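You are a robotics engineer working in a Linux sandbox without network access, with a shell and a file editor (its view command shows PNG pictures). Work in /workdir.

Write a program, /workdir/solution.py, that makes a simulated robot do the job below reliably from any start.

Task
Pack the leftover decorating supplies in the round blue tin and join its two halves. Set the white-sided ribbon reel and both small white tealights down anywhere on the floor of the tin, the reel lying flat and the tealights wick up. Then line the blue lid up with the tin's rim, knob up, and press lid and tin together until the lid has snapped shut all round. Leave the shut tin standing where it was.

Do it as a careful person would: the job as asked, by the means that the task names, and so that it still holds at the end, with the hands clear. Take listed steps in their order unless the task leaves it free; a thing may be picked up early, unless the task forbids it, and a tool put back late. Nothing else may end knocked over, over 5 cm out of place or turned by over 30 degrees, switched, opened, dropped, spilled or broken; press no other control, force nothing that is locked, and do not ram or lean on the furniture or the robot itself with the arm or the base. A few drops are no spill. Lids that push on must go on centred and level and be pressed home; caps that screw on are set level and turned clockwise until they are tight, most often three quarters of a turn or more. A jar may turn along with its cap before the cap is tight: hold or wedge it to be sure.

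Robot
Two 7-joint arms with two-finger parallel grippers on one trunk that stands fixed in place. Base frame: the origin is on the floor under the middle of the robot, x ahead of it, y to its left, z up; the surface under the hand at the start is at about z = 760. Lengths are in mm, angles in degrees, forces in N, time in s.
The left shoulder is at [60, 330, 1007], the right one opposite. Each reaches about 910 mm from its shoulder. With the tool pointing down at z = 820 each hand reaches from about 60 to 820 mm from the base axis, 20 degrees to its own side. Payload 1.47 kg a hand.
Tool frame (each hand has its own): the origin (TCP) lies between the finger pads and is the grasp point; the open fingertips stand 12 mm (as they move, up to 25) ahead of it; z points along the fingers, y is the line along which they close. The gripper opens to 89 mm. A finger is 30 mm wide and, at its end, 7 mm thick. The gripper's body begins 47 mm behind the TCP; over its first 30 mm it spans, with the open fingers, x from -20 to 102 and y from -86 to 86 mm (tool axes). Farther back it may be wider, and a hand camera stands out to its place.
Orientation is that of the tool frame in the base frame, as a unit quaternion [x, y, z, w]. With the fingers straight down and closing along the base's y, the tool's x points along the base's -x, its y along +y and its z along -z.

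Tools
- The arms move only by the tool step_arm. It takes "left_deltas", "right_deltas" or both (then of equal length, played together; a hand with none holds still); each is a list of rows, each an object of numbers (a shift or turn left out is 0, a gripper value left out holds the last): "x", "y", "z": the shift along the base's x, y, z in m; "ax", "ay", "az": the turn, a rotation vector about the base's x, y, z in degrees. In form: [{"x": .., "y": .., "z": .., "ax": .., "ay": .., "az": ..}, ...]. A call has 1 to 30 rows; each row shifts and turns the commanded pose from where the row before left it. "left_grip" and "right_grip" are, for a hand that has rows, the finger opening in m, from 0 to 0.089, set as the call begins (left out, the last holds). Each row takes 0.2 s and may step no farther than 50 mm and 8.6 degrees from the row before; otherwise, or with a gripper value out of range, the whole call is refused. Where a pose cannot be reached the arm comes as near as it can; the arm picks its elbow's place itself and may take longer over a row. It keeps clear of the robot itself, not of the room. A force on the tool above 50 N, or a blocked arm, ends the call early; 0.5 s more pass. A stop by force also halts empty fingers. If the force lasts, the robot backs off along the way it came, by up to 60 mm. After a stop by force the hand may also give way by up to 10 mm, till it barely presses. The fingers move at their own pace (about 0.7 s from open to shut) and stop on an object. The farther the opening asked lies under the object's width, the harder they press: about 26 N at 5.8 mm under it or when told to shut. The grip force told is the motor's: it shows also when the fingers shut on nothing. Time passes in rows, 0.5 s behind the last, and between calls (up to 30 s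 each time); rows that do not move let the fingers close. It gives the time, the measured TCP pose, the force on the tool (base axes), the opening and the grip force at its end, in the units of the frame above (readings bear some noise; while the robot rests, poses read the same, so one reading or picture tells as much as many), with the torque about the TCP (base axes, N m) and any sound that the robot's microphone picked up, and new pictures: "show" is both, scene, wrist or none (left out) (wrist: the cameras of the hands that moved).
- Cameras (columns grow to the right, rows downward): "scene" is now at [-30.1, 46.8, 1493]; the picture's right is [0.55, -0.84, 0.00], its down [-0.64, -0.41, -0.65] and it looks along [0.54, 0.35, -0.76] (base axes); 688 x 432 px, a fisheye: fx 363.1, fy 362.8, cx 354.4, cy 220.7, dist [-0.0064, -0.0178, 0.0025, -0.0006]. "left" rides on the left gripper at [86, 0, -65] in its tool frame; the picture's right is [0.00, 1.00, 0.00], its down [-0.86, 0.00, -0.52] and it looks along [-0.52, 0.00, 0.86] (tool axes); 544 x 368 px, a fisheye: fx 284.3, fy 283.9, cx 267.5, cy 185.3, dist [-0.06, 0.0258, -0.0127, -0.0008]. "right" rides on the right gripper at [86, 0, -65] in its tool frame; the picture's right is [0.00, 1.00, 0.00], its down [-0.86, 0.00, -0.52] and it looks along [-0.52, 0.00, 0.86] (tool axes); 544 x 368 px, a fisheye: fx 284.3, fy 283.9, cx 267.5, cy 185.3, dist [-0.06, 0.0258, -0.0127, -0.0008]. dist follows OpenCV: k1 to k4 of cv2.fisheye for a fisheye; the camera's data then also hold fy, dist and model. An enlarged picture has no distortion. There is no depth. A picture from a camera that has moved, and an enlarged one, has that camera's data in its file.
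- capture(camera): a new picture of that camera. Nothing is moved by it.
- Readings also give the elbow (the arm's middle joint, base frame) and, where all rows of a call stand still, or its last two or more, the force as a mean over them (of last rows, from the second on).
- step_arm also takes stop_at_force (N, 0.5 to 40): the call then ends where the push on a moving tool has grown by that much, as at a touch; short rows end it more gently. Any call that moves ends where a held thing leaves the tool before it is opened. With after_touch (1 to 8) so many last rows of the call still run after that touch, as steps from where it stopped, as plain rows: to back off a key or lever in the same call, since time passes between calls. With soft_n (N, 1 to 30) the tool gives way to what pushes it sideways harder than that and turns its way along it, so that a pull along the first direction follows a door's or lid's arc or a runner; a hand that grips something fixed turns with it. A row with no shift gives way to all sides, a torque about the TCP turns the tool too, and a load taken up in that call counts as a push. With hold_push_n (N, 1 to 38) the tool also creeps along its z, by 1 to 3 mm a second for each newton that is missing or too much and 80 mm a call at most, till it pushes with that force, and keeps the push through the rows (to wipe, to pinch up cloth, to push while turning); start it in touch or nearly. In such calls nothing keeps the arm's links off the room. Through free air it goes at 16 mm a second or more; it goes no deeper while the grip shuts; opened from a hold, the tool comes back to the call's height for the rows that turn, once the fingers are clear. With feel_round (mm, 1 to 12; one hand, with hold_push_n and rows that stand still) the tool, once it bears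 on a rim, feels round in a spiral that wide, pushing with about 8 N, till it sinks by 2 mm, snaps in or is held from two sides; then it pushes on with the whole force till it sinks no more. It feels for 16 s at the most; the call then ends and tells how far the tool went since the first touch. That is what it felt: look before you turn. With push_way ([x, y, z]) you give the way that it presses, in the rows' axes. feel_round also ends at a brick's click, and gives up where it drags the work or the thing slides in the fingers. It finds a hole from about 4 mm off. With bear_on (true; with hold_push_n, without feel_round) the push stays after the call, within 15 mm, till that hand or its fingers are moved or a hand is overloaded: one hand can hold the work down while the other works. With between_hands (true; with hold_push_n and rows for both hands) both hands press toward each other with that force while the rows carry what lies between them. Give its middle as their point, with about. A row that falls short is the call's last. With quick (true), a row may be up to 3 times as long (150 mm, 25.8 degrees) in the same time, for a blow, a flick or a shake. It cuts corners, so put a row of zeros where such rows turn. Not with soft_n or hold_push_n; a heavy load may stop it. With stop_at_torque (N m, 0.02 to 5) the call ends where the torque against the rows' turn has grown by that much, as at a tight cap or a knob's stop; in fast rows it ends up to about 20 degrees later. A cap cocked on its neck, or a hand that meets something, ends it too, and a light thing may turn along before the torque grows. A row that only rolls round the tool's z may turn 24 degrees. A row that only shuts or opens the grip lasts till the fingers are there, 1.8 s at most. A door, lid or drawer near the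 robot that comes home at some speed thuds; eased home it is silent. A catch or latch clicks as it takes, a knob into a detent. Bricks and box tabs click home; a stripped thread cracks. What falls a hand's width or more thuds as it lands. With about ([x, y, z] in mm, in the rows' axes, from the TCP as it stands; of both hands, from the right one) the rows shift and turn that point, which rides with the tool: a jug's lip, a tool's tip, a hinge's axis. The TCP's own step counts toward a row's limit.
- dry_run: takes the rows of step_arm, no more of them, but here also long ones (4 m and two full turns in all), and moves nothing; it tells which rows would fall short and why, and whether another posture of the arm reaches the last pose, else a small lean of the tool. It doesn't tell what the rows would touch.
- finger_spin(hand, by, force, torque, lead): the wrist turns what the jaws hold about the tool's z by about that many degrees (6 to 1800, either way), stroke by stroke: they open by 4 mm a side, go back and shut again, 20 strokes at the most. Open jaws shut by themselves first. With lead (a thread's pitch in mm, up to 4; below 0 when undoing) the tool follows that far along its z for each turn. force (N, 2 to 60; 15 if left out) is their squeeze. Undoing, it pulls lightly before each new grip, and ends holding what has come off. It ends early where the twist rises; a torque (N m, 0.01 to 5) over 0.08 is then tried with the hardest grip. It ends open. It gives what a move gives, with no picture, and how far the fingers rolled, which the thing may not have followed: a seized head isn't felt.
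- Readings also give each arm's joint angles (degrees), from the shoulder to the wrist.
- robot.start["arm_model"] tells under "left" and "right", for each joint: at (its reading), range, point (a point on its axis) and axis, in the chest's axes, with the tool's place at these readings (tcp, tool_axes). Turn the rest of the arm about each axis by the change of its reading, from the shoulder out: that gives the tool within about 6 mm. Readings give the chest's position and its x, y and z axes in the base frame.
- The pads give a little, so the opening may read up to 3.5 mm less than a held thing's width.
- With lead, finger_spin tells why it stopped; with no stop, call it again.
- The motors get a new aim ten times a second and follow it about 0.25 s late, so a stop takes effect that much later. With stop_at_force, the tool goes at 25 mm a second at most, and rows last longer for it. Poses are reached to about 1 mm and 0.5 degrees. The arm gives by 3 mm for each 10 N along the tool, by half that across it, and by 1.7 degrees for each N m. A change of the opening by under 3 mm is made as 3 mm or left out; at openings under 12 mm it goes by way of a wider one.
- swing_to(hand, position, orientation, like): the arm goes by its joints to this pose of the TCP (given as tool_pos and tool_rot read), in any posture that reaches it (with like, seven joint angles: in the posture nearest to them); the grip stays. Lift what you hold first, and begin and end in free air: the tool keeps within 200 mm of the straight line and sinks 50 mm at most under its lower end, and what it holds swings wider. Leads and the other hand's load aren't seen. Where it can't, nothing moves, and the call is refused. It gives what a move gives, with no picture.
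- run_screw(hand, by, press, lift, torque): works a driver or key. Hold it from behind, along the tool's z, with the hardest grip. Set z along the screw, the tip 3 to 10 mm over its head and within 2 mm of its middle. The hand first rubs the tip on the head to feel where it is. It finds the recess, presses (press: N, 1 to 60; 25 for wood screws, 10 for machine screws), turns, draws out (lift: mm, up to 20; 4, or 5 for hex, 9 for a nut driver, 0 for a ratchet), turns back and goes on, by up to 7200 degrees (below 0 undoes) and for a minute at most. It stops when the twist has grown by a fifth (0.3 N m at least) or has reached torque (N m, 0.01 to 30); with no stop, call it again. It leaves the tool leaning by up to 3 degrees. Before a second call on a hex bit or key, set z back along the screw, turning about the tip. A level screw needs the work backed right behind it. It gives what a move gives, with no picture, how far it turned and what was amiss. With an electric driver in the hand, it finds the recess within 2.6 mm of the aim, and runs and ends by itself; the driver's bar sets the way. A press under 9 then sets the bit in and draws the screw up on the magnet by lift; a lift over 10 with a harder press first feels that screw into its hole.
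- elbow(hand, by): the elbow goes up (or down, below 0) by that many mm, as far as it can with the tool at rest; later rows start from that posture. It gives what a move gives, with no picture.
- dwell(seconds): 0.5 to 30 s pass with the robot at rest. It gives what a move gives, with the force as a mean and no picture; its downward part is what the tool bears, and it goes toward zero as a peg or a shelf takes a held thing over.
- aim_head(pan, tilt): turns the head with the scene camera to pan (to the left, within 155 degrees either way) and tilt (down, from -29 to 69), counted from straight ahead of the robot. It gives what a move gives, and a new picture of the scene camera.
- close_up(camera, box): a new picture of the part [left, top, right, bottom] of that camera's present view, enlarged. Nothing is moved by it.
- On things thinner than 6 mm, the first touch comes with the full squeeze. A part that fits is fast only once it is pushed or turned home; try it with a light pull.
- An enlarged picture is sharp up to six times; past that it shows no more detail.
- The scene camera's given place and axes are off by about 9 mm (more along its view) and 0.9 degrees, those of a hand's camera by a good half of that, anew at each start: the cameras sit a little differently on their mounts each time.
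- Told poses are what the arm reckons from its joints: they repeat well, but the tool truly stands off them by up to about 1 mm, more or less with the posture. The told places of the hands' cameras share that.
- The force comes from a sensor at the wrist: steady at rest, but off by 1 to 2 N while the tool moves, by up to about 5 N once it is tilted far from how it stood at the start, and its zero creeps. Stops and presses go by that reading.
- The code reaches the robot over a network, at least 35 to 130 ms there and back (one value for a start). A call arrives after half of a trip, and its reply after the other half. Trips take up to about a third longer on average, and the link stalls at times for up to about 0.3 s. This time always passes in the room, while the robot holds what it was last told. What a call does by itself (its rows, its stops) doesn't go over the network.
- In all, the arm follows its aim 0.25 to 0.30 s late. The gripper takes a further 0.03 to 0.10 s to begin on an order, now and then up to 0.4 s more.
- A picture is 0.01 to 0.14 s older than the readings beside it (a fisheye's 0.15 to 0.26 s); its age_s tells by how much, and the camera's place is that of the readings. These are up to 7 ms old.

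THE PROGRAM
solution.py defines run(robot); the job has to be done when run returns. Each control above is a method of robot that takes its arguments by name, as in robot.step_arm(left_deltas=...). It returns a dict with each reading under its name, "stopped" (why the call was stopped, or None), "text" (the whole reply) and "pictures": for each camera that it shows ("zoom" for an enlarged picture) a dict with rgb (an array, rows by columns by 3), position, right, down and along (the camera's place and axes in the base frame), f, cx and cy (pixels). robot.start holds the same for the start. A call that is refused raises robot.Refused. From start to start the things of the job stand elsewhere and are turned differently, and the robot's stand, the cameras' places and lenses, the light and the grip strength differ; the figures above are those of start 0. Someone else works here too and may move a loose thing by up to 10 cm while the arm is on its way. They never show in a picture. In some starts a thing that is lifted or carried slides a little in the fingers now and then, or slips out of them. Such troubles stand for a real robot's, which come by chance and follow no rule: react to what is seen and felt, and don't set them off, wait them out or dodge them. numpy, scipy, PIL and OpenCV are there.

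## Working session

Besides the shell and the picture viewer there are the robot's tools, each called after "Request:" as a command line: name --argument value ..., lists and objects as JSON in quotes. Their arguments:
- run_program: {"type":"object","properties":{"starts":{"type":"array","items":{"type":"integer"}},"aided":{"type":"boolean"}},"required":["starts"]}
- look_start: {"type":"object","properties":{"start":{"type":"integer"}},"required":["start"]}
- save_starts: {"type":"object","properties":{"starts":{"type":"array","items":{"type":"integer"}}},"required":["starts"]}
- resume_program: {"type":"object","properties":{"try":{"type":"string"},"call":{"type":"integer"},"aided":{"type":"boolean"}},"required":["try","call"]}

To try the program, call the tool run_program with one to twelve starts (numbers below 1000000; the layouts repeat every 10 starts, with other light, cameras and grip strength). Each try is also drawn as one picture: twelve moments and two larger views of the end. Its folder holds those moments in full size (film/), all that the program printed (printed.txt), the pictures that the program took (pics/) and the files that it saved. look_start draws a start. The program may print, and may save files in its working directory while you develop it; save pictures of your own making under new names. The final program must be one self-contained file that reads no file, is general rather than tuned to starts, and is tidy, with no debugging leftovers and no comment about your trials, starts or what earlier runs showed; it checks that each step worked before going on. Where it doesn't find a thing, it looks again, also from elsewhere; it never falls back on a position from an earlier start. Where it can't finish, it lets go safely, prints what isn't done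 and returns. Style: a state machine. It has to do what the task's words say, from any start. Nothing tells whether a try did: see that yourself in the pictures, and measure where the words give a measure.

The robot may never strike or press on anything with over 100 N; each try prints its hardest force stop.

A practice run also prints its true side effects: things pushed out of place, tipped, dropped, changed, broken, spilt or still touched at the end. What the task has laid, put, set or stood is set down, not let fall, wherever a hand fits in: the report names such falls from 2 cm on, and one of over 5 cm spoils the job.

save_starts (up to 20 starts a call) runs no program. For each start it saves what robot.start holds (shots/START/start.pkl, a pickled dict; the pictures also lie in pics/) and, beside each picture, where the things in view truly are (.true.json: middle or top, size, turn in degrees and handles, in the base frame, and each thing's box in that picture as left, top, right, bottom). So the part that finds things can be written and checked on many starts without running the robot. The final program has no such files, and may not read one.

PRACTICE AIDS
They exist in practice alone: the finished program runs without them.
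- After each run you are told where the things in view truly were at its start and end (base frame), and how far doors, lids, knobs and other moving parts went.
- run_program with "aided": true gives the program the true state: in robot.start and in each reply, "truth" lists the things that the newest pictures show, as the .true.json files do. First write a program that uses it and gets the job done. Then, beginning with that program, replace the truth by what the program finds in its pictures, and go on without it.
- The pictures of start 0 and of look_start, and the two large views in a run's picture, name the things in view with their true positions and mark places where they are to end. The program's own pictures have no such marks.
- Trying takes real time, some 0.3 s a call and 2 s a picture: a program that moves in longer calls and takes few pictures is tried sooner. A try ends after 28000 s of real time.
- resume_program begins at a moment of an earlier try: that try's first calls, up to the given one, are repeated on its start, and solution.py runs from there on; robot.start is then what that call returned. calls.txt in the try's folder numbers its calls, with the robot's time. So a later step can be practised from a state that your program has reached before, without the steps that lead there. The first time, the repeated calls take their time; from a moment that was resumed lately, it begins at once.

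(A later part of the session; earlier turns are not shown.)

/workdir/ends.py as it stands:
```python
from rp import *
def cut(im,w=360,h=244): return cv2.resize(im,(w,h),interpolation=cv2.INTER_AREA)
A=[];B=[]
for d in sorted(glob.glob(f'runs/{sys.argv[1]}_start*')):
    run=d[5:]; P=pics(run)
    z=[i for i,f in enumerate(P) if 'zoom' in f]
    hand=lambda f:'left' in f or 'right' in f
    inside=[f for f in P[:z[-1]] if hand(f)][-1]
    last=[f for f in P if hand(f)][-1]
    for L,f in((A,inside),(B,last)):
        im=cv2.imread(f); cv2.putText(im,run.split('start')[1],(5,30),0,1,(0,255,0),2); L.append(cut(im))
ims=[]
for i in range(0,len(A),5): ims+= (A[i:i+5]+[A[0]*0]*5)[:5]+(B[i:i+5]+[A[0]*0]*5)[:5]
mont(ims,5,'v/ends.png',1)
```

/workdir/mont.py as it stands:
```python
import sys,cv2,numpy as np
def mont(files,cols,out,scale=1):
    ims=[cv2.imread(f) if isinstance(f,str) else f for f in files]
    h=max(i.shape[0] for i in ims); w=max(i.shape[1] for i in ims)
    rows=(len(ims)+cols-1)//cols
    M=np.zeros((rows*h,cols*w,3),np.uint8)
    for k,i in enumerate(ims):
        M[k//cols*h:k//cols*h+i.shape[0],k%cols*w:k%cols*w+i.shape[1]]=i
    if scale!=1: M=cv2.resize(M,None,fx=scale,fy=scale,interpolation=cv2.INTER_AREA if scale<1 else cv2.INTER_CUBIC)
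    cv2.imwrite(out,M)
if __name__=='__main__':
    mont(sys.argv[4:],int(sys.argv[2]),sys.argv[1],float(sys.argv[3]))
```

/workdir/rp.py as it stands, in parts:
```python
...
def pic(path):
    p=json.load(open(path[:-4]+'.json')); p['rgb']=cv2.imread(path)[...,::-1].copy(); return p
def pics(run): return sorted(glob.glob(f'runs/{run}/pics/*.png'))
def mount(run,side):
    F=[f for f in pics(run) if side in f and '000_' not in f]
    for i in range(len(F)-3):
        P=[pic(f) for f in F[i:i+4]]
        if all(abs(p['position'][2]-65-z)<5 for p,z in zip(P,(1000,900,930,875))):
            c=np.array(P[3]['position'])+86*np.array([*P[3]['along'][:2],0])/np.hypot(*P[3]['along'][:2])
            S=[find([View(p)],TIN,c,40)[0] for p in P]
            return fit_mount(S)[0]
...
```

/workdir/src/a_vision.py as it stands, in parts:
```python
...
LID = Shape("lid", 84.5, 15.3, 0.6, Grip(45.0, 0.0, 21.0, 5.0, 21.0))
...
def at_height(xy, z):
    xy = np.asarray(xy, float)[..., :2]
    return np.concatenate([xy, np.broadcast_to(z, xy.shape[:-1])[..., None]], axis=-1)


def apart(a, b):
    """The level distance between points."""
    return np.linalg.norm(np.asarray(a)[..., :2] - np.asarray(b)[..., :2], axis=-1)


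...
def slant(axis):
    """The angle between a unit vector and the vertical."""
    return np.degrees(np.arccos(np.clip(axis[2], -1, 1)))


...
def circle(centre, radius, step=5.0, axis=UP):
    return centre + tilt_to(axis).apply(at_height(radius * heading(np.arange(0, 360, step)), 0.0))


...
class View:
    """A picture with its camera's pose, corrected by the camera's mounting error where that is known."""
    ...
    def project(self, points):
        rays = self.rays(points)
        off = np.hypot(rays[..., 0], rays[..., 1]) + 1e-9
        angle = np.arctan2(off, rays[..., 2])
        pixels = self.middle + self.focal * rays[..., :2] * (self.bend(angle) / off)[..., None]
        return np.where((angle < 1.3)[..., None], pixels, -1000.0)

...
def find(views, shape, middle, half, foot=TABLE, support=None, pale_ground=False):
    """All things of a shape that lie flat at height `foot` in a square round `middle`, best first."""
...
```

Request:
run_program --starts '[220,221,222,223,224,225,226,227,228,229]' --aided false

```text
start 220: the program ran to its end; ended at 314 s after 182 calls; force stops 0; side effects: none; picture: runs/033_start220/film.png
truly, at the start (base frame, mm): ribbon reel middle [361.0, 430.0, 771.0], turned 94.0 degrees; craft tin top [495.0, 60.0, 764.0], turned -82.0 degrees; tealight middle [534.0, 462.0, 768.0], turned -170.0 degrees; tealight middle [598.0, -88.0, 768.0], turned -87.0 degrees; craft tin middle [495.0, 60.0, 785.0], turned -82.0 degrees; lid middle [460.0, -140.0, 777.0], turned -90.0 degrees; tripod leg middle [621.0, -59.0, 786.0], turned to -0.0 degrees (shut 0.0, open 62.0); table tripod middle [664.0, -116.0, 827.0], turned 8.0 degrees; tripod leg middle [637.0, -182.0, 786.0], turned to -0.0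 degrees (shut 0.0, open 62.0); tripod leg middle [736.0, -106.0, 786.0], turned to -0.0 degrees (shut 0.0, open 62.0)
truly, at the end (base frame, mm): ribbon reel middle [521.0, 58.0, 775.0], turned 43.0 degrees; craft tin top [494.0, 58.0, 764.0], turned -82.0 degrees; tealight middle [462.0, 31.0, 772.0], turned -169.0 degrees; craft tin middle [494.0, 58.0, 785.0], turned -82.0 degrees; polishing cloth middle [678.0, 483.0, 761.0], its own corners [[571.0, 580.0, 761.0], [579.0, 382.0, 761.0], [778.0, 390.0, 761.0], [770.0, 587.0, 761.0]], 100% lying open; lid middle [494.0, 58.0, 813.0], turned -74.0 degrees; tripod leg middle [637.0, -182.0, 786.0], turned to -0.0 degrees (shut 0.0, open 62.0); border sticker pack middle [681.0, -559.0, 765.0], turned -126.0 degrees
truly, parts that move: tripod leg turns from 0 (shut) to 62 (open) degrees: -0 at the start, -0 to -0 on the way, -0 at the end; tripod leg turns from 0 (shut) to 62 (open) degrees: -0 at the start, -0 to -0 on the way, -0 at the end; tripod leg turns from 0 (shut) to 62 (open) degrees: -0 at the start, -0 to -0 on the way, -0 at the end; tripod leg turns from 0 (shut) to 62 (open) degrees: -0 at the start, -0 to -0 on the way, -0 at the end
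took the reel at [362. 430.]
set the reel down at [523.  59.]
took the tealight at [535. 462.]
set the tealight down at [464.  33.]
took the tealight at [598. -89.]
set the tealight down at [466.  96.]
took the lid at [ 460. -141.]
Done: the reel and both tealights are in the tin, and its lid has snapped shut.

start 221: the program ran to its end; ended at 308 s after 183 calls; force stops 0; side effects: none; picture: runs/033_start221/film.png
truly, at the start (base frame, mm): ribbon reel middle [332.0, 281.0, 771.0], turned -90.0 degrees; craft tin top [456.0, 97.0, 764.0], turned 1.0 degrees; tealight middle [516.0, 331.0, 768.0], turned -102.0 degrees; tealight middle [585.0, -82.0, 768.0], turned 106.0 degrees; craft tin middle [456.0, 97.0, 785.0], turned 1.0 degrees; lid middle [460.0, -140.0, 777.0], turned -90.0 degrees; table tripod middle [664.0, -116.0, 827.0], turned 8.0 degrees; tripod leg middle [621.0, -59.0, 786.0], turned to -0.0 degrees (shut 0.0, open 62.0); tripod leg middle [637.0, -182.0, 786.0], turned to -0.0 degrees (shut 0.0, open 62.0); tripod leg middle [736.0, -106.0, 786.0], turned to -0.0 degrees (shut 0.0, open 62.0); polishing cloth middle [678.0, 483.0, 761.0], its own corners [[571.0, 580.0, 761.0], [579.0, 382.0, 761.0], [778.0, 390.0, 761.0], [770.0, 587.0, 761.0]], 100% lying open; tall vase middle [794.0, 97.0, 873.0], turned -90.0 degrees; medium vase middle [829.0, 188.0, 856.0], turned -90.0 degrees
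truly, at the end (base frame, mm): ribbon reel middle [483.0, 95.0, 775.0], turned -115.0 degrees; craft tin top [455.0, 95.0, 764.0], turned 1.0 degrees; tealight middle [415.0, 81.0, 772.0], turned -97.0 degrees; tealight middle [436.0, 146.0, 772.0], turned -170.0 degrees; craft tin middle [455.0, 95.0, 785.0], turned 1.0 degrees; lid middle [455.0, 95.0, 813.0], turned -68.0 degrees; polishing cloth middle [678.0, 483.0, 761.0], its own corners [[571.0, 580.0, 761.0], [579.0, 382.0, 761.0], [778.0, 390.0, 761.0], [770.0, 587.0, 761.0]], 100% lying open; tripod leg middle [637.0, -182.0, 786.0], turned to -0.0 degrees (shut 0.0, open 62.0); border sticker pack middle [681.0, -559.0, 765.0], turned -126.0 degrees
truly, parts that move: tripod leg turns from 0 (shut) to 62 (open) degrees: -0 at the start, -0 to -0 on the way, -0 at the end; tripod leg turns from 0 (shut) to 62 (open) degrees: -0 at the start, -0 to -0 on the way, -0 at the end; tripod leg turns from 0 (shut) to 62 (open) degrees: -0 at the start, -0 to -0 on the way, -0 at the end; tripod leg turns from 0 (shut) to 62 (open) degrees: -0 at the start, -0 to -0 on the way, -0 at the end
took the reel at [332. 281.]
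set the reel down at [483.  97.]
took the tealight at [515. 330.]
set the tealight down at [416.  82.]
took the tealight at [584. -84.]
set the tealight down at [437. 148.]
took the lid at [ 459. -142.]
Done: the reel and both tealights are in the tin, and its lid has snapped shut.

start 222: the program ran to its end; ended at 377 s after 220 calls; force stops 0; side effects: none; picture: runs/033_start222/film.png
truly, at the start (base frame, mm): ribbon reel middle [539.0, 423.0, 771.0], turned -90.0 degrees; craft tin top [494.0, 95.0, 764.0], turned -111.0 degrees; tealight middle [456.0, 243.0, 768.0], turned 81.0 degrees; tealight middle [649.0, -117.0, 768.0], turned -101.0 degrees; craft tin middle [494.0, 95.0, 785.0], turned -111.0 degrees; lid middle [510.0, -140.0, 777.0], turned -90.0 degrees; tripod leg middle [671.0, -59.0, 786.0], turned to -0.0 degrees (shut 0.0, open 62.0); table tripod middle [714.0, -116.0, 827.0], turned 8.0 degrees; tripod leg middle [687.0, -182.0, 786.0], turned to -0.0 degrees (shut 0.0, open 62.0); tripod leg middle [786.0, -106.0, 786.0], turned to -0.0 degrees (shut 0.0, open 62.0); polishing cloth middle [728.0, 483.0, 761.0], its own corners [[621.0, 580.0, 761.0], [629.0, 383.0, 761.0], [828.0, 390.0, 761.0], [820.0, 587.0, 761.0]], 100% lying open; tall vase middle [844.0, 98.0, 873.0], turned -90.0 degrees
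truly, at the end (base frame, mm): ribbon reel middle [519.0, 95.0, 775.0], turned -130.0 degrees; craft tin top [492.0, 95.0, 764.0], turned -112.0 degrees; tealight middle [460.0, 69.0, 772.0], turned 128.0 degrees; tealight middle [468.0, 137.0, 772.0], turned -136.0 degrees; craft tin middle [492.0, 95.0, 785.0], turned -112.0 degrees; lid middle [492.0, 95.0, 813.0], turned -69.0 degrees
truly, parts that move: tripod leg turns from 0 (shut) to 62 (open) degrees: -0 at the start, -0 to -0 on the way, -0 at the end; tripod leg turns from 0 (shut) to 62 (open) degrees: -0 at the start, -0 to -0 on the way, -0 at the end; tripod leg turns from 0 (shut) to 62 (open) degrees: -0 at the start, -0 to -0 on the way, -0 at the end; tripod leg turns from 0 (shut) to 62 (open) degrees: -0 at the start, -0 to -0 on the way, -0 at the end
took the reel at [539. 423.]
set the reel down at [520.  96.]
the tealight is no longer to be seen at [455. 243.]
the tealight lies at [388. 176. 758.], tilted by 0 degrees
took the tealight at [388. 176.]
set the tealight down at [461.  69.]
took the tealight at [ 649. -117.]
set the tealight down at [470. 137.]
took the lid at [ 511. -140.]
Done: the reel and both tealights are in the tin, and its lid has snapped shut.

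start 223: the program ran to its end; ended at 453 s after 267 calls; force stops 0; side effects: none; picture: runs/033_start223/film.png
truly, at the start (base frame, mm): ribbon reel middle [402.0, 129.0, 771.0], turned 175.0 degrees; craft tin top [540.0, -20.0, 764.0], turned -90.0 degrees; tealight middle [601.0, 122.0, 768.0], turned -94.0 degrees; tealight middle [682.0, -61.0, 768.0], turned -7.0 degrees; craft tin middle [540.0, -20.0, 785.0], turned -90.0 degrees; lid middle [510.0, -240.0, 777.0], turned -90.0 degrees; tripod leg middle [687.0, -282.0, 786.0], turned to -0.0 degrees (shut 0.0, open 62.0); tripod leg middle [671.0, -159.0, 786.0], turned to -0.0 degrees (shut 0.0, open 62.0); table tripod middle [714.0, -216.0, 827.0], turned 8.0 degrees; tripod leg middle [786.0, -206.0, 786.0], turned to -0.0 degrees (shut 0.0, open 62.0)
truly, at the end (base frame, mm): ribbon reel middle [565.0, -22.0, 775.0], turned 170.0 degrees; craft tin top [538.0, -21.0, 764.0], turned -90.0 degrees; tealight middle [501.0, -53.0, 772.0], turned -61.0 degrees; tealight middle [507.0, 5.0, 772.0], turned -45.0 degrees; craft tin middle [538.0, -21.0, 785.0], turned -90.0 degrees; tripod leg middle [687.0, -282.0, 786.0], turned to -0.0 degrees (shut 0.0, open 62.0)
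truly, parts that move: tripod leg turns from 0 (shut) to 62 (open) degrees: -0 at the start, -0 to -0 on the way, -0 at the end; tripod leg turns from 0 (shut) to 62 (open) degrees: -0 at the start, -0 to -0 on the way, -0 at the end; tripod leg turns from 0 (shut) to 62 (open) degrees: -0 at the start, -0 to -0 on the way, -0 at the end; tripod leg turns from 0 (shut) to 62 (open) degrees: -0 at the start, -0 to -0 on the way, -0 at the end
took the reel at [401. 129.]
set the reel down at [567. -21.]
took the tealight at [680. -62.]
set the tealight down at [508.   6.]
took the tealight at [600. 121.]
set the tealight down at [503. -52.]
took the lid at [ 509. -241.]
line_up: the lid has shifted in the fingers
took the lid at [ 508. -241.]
line_up: the lid has shifted in the fingers
took the lid at [ 509. -242.]
Done: the reel and both tealights are in the tin, and its lid has snapped shut.

start 224: the program ran to its end; ended at 300 s after 182 calls; force stops 0; side effects: none; picture: runs/033_start224/film.png
truly, at the start (base frame, mm): ribbon reel middle [441.0, 322.0, 771.0], turned 176.0 degrees; craft tin top [563.0, 24.0, 764.0], turned 63.0 degrees; tealight middle [600.0, 249.0, 768.0], turned 177.0 degrees; tealight middle [728.0, 36.0, 768.0], turned -86.0 degrees; craft tin middle [563.0, 24.0, 785.0], turned 63.0 degrees; lid middle [560.0, -190.0, 777.0], turned -90.0 degrees
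truly, at the end (base frame, mm): ribbon reel middle [588.0, 24.0, 775.0], turned 146.0 degrees; craft tin top [561.0, 23.0, 764.0], turned 63.0 degrees; tealight middle [544.0, -28.0, 772.0], turned -122.0 degrees; tealight middle [516.0, 23.0, 772.0], turned 88.0 degrees; craft tin middle [561.0, 23.0, 785.0], turned 63.0 degrees
truly, parts that move: tripod leg turns from 0 (shut) to 62 (open) degrees: -0 at the start, -0 to -0 on the way, -0 at the end; tripod leg turns from 0 (shut) to 62 (open) degrees: -0 at the start, -0 to -0 on the way, -0 at the end; tripod leg turns from 0 (shut) to 62 (open) degrees: -0 at the start, -0 to -0 on the way, -0 at the end; tripod leg turns from 0 (shut) to 62 (open) degrees: -0 at the start, -0 to -0 on the way, -0 at the end
took the reel at [440. 323.]
set the reel down at [589.  24.]
took the tealight at [724.  37.]
set the tealight down at [520.  24.]
took the tealight at [597. 249.]
set the tealight down at [544. -26.]
took the lid at [ 560. -190.]
Done: the reel and both tealights are in the tin, and its lid has snapped shut.

start 225: the program ran to its end; ended at 321 s after 184 calls; force stops 0; side effects: none; picture: runs/033_start225/film.png
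truly, at the start (base frame, mm): ribbon reel middle [496.0, 182.0, 771.0], turned 92.0 degrees; craft tin top [449.0, -17.0, 764.0], turned 37.0 degrees; tealight middle [372.0, 259.0, 768.0], turned 13.0 degrees; tealight middle [636.0, 69.0, 768.0], turned -10.0 degrees; craft tin middle [449.0, -17.0, 785.0], turned 37.0 degrees; lid middle [510.0, -240.0, 777.0], turned -90.0 degrees; tripod leg middle [671.0, -159.0, 786.0], turned to -0.0 degrees (shut 0.0, open 62.0); table tripod middle [714.0, -216.0, 827.0], turned 8.0 degrees
truly, at the end (base frame, mm): ribbon reel middle [426.0, -6.0, 775.0], turned 69.0 degrees; craft tin top [448.0, -18.0, 764.0], turned 37.0 degrees; tealight middle [476.0, -51.0, 772.0], turned -16.0 degrees; tealight middle [491.0, 6.0, 772.0], turned 20.0 degrees; craft tin middle [448.0, -18.0, 785.0], turned 37.0 degrees; tripod leg middle [687.0, -282.0, 786.0], turned to -0.0 degrees (shut 0.0, open 62.0)
truly, parts that move: tripod leg turns from 0 (shut) to 62 (open) degrees: -0 at the start, -0 to -0 on the way, -0 at the end; tripod leg turns from 0 (shut) to 62 (open) degrees: -0 at the start, -0 to -0 on the way, -0 at the end; tripod leg turns from 0 (shut) to 62 (open) degrees: -0 at the start, -0 to -0 on the way, -0 at the end; tripod leg turns from 0 (shut) to 62 (open) degrees: -0 at the start, -0 to -0 on the way, -0 at the end
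took the reel at [495. 181.]
set the reel down at [424.  -4.]
took the tealight at [370. 258.]
set the tealight down at [475. -50.]
took the tealight at [634.  68.]
set the tealight down at [490.   7.]
took the lid at [ 509. -240.]
Done: the reel and both tealights are in the tin, and its lid has snapped shut.

start 226: the program ran to its end; ended at 313 s after 180 calls; force stops 0; side effects: none; picture: runs/033_start226/film.png
truly, at the start (base frame, mm): ribbon reel middle [466.0, 245.0, 771.0], turned -90.0 degrees; craft tin top [462.0, -18.0, 764.0], turned 36.0 degrees; tealight middle [571.0, 232.0, 768.0], turned -15.0 degrees; tealight middle [645.0, -249.0, 768.0], turned -164.0 degrees; craft tin middle [462.0, -18.0, 785.0], turned 36.0 degrees; lid middle [510.0, -240.0, 777.0], turned -90.0 degrees; tripod leg middle [671.0, -159.0, 786.0], turned to -0.0 degrees (shut 0.0, open 62.0); table tripod middle [714.0, -216.0, 827.0], turned 8.0 degrees; tripod leg middle [687.0, -282.0, 786.0], turned to -0.0 degrees (shut 0.0, open 62.0)
truly, at the end (base frame, mm): ribbon reel middle [436.0, -7.0, 775.0], turned -121.0 degrees; craft tin top [459.0, -20.0, 764.0], turned 36.0 degrees; tealight middle [474.0, -60.0, 772.0], turned 87.0 degrees; tealight middle [507.0, -3.0, 772.0], turned -135.0 degrees; craft tin middle [459.0, -20.0, 785.0], turned 36.0 degrees; tripod leg middle [687.0, -282.0, 786.0], turned to -0.0 degrees (shut 0.0, open 62.0)
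truly, parts that move: tripod leg turns from 0 (shut) to 62 (open) degrees: -0 at the start, -0 to -0 on the way, -0 at the end; tripod leg turns from 0 (shut) to 62 (open) degrees: -0 at the start, -0 to -0 on the way, -0 at the end; tripod leg turns from 0 (shut) to 62 (open) degrees: -0 at the start, -0 to -0 on the way, -0 at the end; tripod leg turns from 0 (shut) to 62 (open) degrees: -0 at the start, -0 to -0 on the way, -0 at the end
took the reel at [466. 245.]
set the reel down at [439.  -5.]
took the tealight at [ 644. -250.]
set the tealight down at [507.  -2.]
took the tealight at [570. 232.]
set the tealight down at [476. -59.]
took the lid at [ 510. -241.]
Done: the reel and both tealights are in the tin, and its lid has snapped shut.

start 227: the program ran to its end; ended at 415 s after 234 calls; force stops 0; side effects: none; picture: runs/033_start227/film.png
truly, at the start (base frame, mm): ribbon reel middle [485.0, 347.0, 771.0], turned -173.0 degrees; craft tin top [508.0, 22.0, 764.0], turned 2.0 degrees; tealight middle [599.0, 220.0, 768.0], turned -88.0 degrees; tealight middle [670.0, -50.0, 768.0], turned -90.0 degrees; craft tin middle [508.0, 22.0, 785.0], turned 2.0 degrees; lid middle [510.0, -190.0, 777.0], turned -90.0 degrees; tripod leg middle [671.0, -109.0, 786.0], turned to -0.0 degrees (shut 0.0, open 62.0); table tripod middle [714.0, -166.0, 827.0], turned 8.0 degrees; tripod leg middle [687.0, -232.0, 786.0], turned to -0.0 degrees (shut 0.0, open 62.0); tripod leg middle [786.0, -156.0, 786.0], turned to -0.0 degrees (shut 0.0, open 62.0); tall vase middle [844.0, 47.0, 873.0], turned -90.0 degrees
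truly, at the end (base frame, mm): ribbon reel middle [535.0, 22.0, 775.0], turned 150.0 degrees; craft tin top [508.0, 23.0, 764.0], turned 2.0 degrees; tealight middle [500.0, 75.0, 772.0], turned 8.0 degrees; tealight middle [467.0, 16.0, 772.0], turned 99.0 degrees; craft tin middle [508.0, 23.0, 785.0], turned 2.0 degrees
truly, parts that move: tripod leg turns from 0 (shut) to 62 (open) degrees: -0 at the start, -0 to -0 on the way, -0 at the end; tripod leg turns from 0 (shut) to 62 (open) degrees: -0 at the start, -0 to -0 on the way, -0 at the end; tripod leg turns from 0 (shut) to 62 (open) degrees: -0 at the start, -0 to -0 on the way, -0 at the end; tripod leg turns from 0 (shut) to 62 (open) degrees: -0 at the start, -0 to -0 on the way, -0 at the end
took the reel at [486. 347.]
set_down: the reel slipped out of the fingers
the reel lies at [486. 346. 760.], tilted by 0 degrees
took the reel at [486. 346.]
set the reel down at [536.  22.]
the tealight is no longer to be seen at [670. -52.]
the tealight lies at [679.  -1. 758.], tilted by 1 degrees
took the tealight at [679.  -1.]
set the tealight down at [467.  14.]
took the tealight at [599. 219.]
set the tealight down at [500.  74.]
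took the lid at [ 510. -191.]
Done: the reel and both tealights are in the tin, and its lid has snapped shut.

start 228: the program ran to its end; ended at 361 s after 213 calls; force stops 0; side effects: none; picture: runs/033_start228/film.png
truly, at the start (base frame, mm): ribbon reel middle [500.0, 359.0, 771.0], turned -87.0 degrees; craft tin top [486.0, 11.0, 764.0], turned -89.0 degrees; tealight middle [546.0, 259.0, 768.0], turned 81.0 degrees; tealight middle [700.0, -269.0, 768.0], turned -91.0 degrees; craft tin middle [486.0, 11.0, 785.0], turned -89.0 degrees; lid middle [560.0, -240.0, 777.0], turned -90.0 degrees; tripod leg middle [721.0, -159.0, 786.0], turned to -0.0 degrees (shut 0.0, open 62.0); table tripod middle [764.0, -216.0, 827.0], turned 8.0 degrees; tripod leg middle [737.0, -282.0, 786.0], turned to -0.0 degrees (shut 0.0, open 62.0)
truly, at the end (base frame, mm): ribbon reel middle [511.0, 11.0, 775.0], turned -123.0 degrees; craft tin top [484.0, 12.0, 764.0], turned -90.0 degrees; tealight middle [448.0, -8.0, 772.0], turned 100.0 degrees; craft tin middle [484.0, 12.0, 785.0], turned -90.0 degrees
truly, parts that move: tripod leg turns from 0 (shut) to 62 (open) degrees: -0 at the start, -0 to -0 on the way, -0 at the end; tripod leg turns from 0 (shut) to 62 (open) degrees: -0 at the start, -0 to -0 on the way, -0 at the end; tripod leg turns from 0 (shut) to 62 (open) degrees: -0 at the start, -0 to -0 on the way, -0 at the end; tripod leg turns from 0 (shut) to 62 (open) degrees: -0 at the start, -0 to -0 on the way, -0 at the end
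took the reel at [500. 359.]
set the reel down at [513.  11.]
took the tealight at [545. 259.]
set the tealight down at [450. -10.]
the tealight is no longer to be seen at [ 701. -269.]
the tealight lies at [ 671. -344.  758.], tilted by 1 degrees
took the tealight at [ 671. -344.]
set the tealight down at [462.  52.]
took the lid at [ 562. -240.]
Done: the reel and both tealights are in the tin, and its lid has snapped shut.

start 229: the program ran to its end; ended at 359 s after 203 calls; force stops 0; side effects: none; picture: runs/033_start229/film.png
truly, at the start (base frame, mm): ribbon reel middle [359.0, 168.0, 771.0], turned 91.0 degrees; craft tin top [412.0, -18.0, 764.0], turned 106.0 degrees; tealight middle [475.0, 298.0, 768.0], turned 169.0 degrees; tealight middle [599.0, 79.0, 768.0], turned 12.0 degrees; craft tin middle [412.0, -18.0, 785.0], turned 106.0 degrees; lid middle [460.0, -240.0, 777.0], turned -90.0 degrees; tripod leg middle [621.0, -159.0, 786.0], turned to -0.0 degrees (shut 0.0, open 62.0); table tripod middle [664.0, -216.0, 827.0], turned 8.0 degrees; polishing cloth middle [678.0, 383.0, 761.0], its own corners [[571.0, 480.0, 761.0], [579.0, 282.0, 761.0], [778.0, 290.0, 761.0], [770.0, 487.0, 761.0]], 100% lying open; tripod leg middle [637.0, -282.0, 786.0], turned to -0.0 degrees (shut 0.0, open 62.0)
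truly, at the end (base frame, mm): ribbon reel middle [389.0, -3.0, 775.0], turned 76.0 degrees; craft tin top [410.0, -20.0, 764.0], turned 106.0 degrees; tealight middle [418.0, -61.0, 772.0], turned -112.0 degrees; tealight middle [453.0, -21.0, 772.0], turned 17.0 degrees; craft tin middle [410.0, -20.0, 785.0], turned 106.0 degrees; tripod leg middle [637.0, -282.0, 786.0], turned to -0.0 degrees (shut 0.0, open 62.0); polishing cloth middle [678.0, 383.0, 761.0], its own corners [[571.0, 480.0, 761.0], [579.0, 282.0, 761.0], [778.0, 290.0, 761.0], [770.0, 487.0, 761.0]], 100% lying open; table tripod middle [664.0, -216.0, 827.0], turned 8.0 degrees; tripod leg middle [621.0, -159.0, 786.0], turned to -0.0 degrees (shut 0.0, open 62.0); lid middle [410.0, -20.0, 813.0], turned -61.0 degrees
truly, parts that move: tripod leg turns from 0 (shut) to 62 (open) degrees: -0 at the start, -0 to -0 on the way, -0 at the end; tripod leg turns from 0 (shut) to 62 (open) degrees: -0 at the start, -0 to -0 on the way, -0 at the end; tripod leg turns from 0 (shut) to 62 (open) degrees: -0 at the start, -0 to -0 on the way, -0 at the end; tripod leg turns from 0 (shut) to 62 (open) degrees: -0 at the start, -0 to -0 on the way, -0 at the end
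took the reel at [359. 167.]
set the reel down at [392.  -1.]
took the tealight at [599.  78.]
set the tealight down at [455. -19.]
took the tealight at [475. 297.]
set_down: the tealight slipped out of the fingers
the tealight lies at [473. 305. 758.], tilted by 1 degrees
took the tealight at [473. 305.]
set the tealight down at [420. -60.]
took the lid at [ 459. -241.]
Done: the reel and both tealights are in the tin, and its lid has snapped shut.
```

```bash
cd /workdir && python ends.py 033 && cat > t10.py <<'E'
from rp import *
ims=[]
for run in sys.argv[1:]:
    m=mount(run,'right')
    F=[f for f in pics(run) if 'right' in f]
    for f in F:
        p=pic(f)
        if 915<p['position'][2]<937 and int(os.path.basename(f)[:3])>150:
            v=View(p,m); c=v.told_place+86*np.array([*p['along'][:2],0])/np.hypot(*p['along'][:2])
            z=v.told_place[2]-65-46.3
            s=find([v],LID,c,12,z,support=.1)
            print(f,round(z),[(round(apart(x.centre,c),1),round(x.radius,1),round(slant(x.axis),1),round(x.support,2)) for x in s[:1]])
            im=cv2.imread(f)
            for q in v.project(circle(at_height(c,z+LID.height),LID.radius,6.)): cv2.circle(im,tuple(q.round().astype(int)),2,(0,0,255),-1)
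            cv2.putText(im,run[-3:]+' '+os.path.basename(f)[:3],(5,30),0,1,(0,255,0),2); ims.append(im)
mont(ims,4,'v/a.png',.75)
E
python t10.py 032_start112 032_start113 033_start223
```

```text
runs/032_start112/pics/199_right.png 819 [(np.float64(2.5), np.float64(85.9), np.float64(0.1), np.float64(0.68))]
runs/032_start112/pics/205_right.png 819 [(np.float64(3.3), np.float64(84.3), np.float64(0.0), np.float64(0.24))]
runs/032_start112/pics/253_right.png 820 [(np.float64(1.7), np.float64(85.3), np.float64(0.1), np.float64(0.67))]
runs/032_start113/pics/203_right.png 821 [(np.float64(4.9), np.float64(83.6), np.float64(0.0), np.float64(0.38))]
runs/032_start113/pics/249_right.png 819 [(np.float64(0.9), np.float64(85.7), np.float64(0.1), np.float64(0.71))]
runs/033_start223/pics/198_right.png 821 [(np.float64(3.6), np.float64(82.2), np.float64(0.0), np.float64(0.39))]
runs/033_start223/pics/248_right.png 820 [(np.float64(4.2), np.float64(83.8), np.float64(0.0), np.float64(0.22))]
runs/033_start223/pics/292_right.png 821 [(np.float64(0.4), np.float64(84.3), np.float64(0.1), np.float64(0.81))]
```

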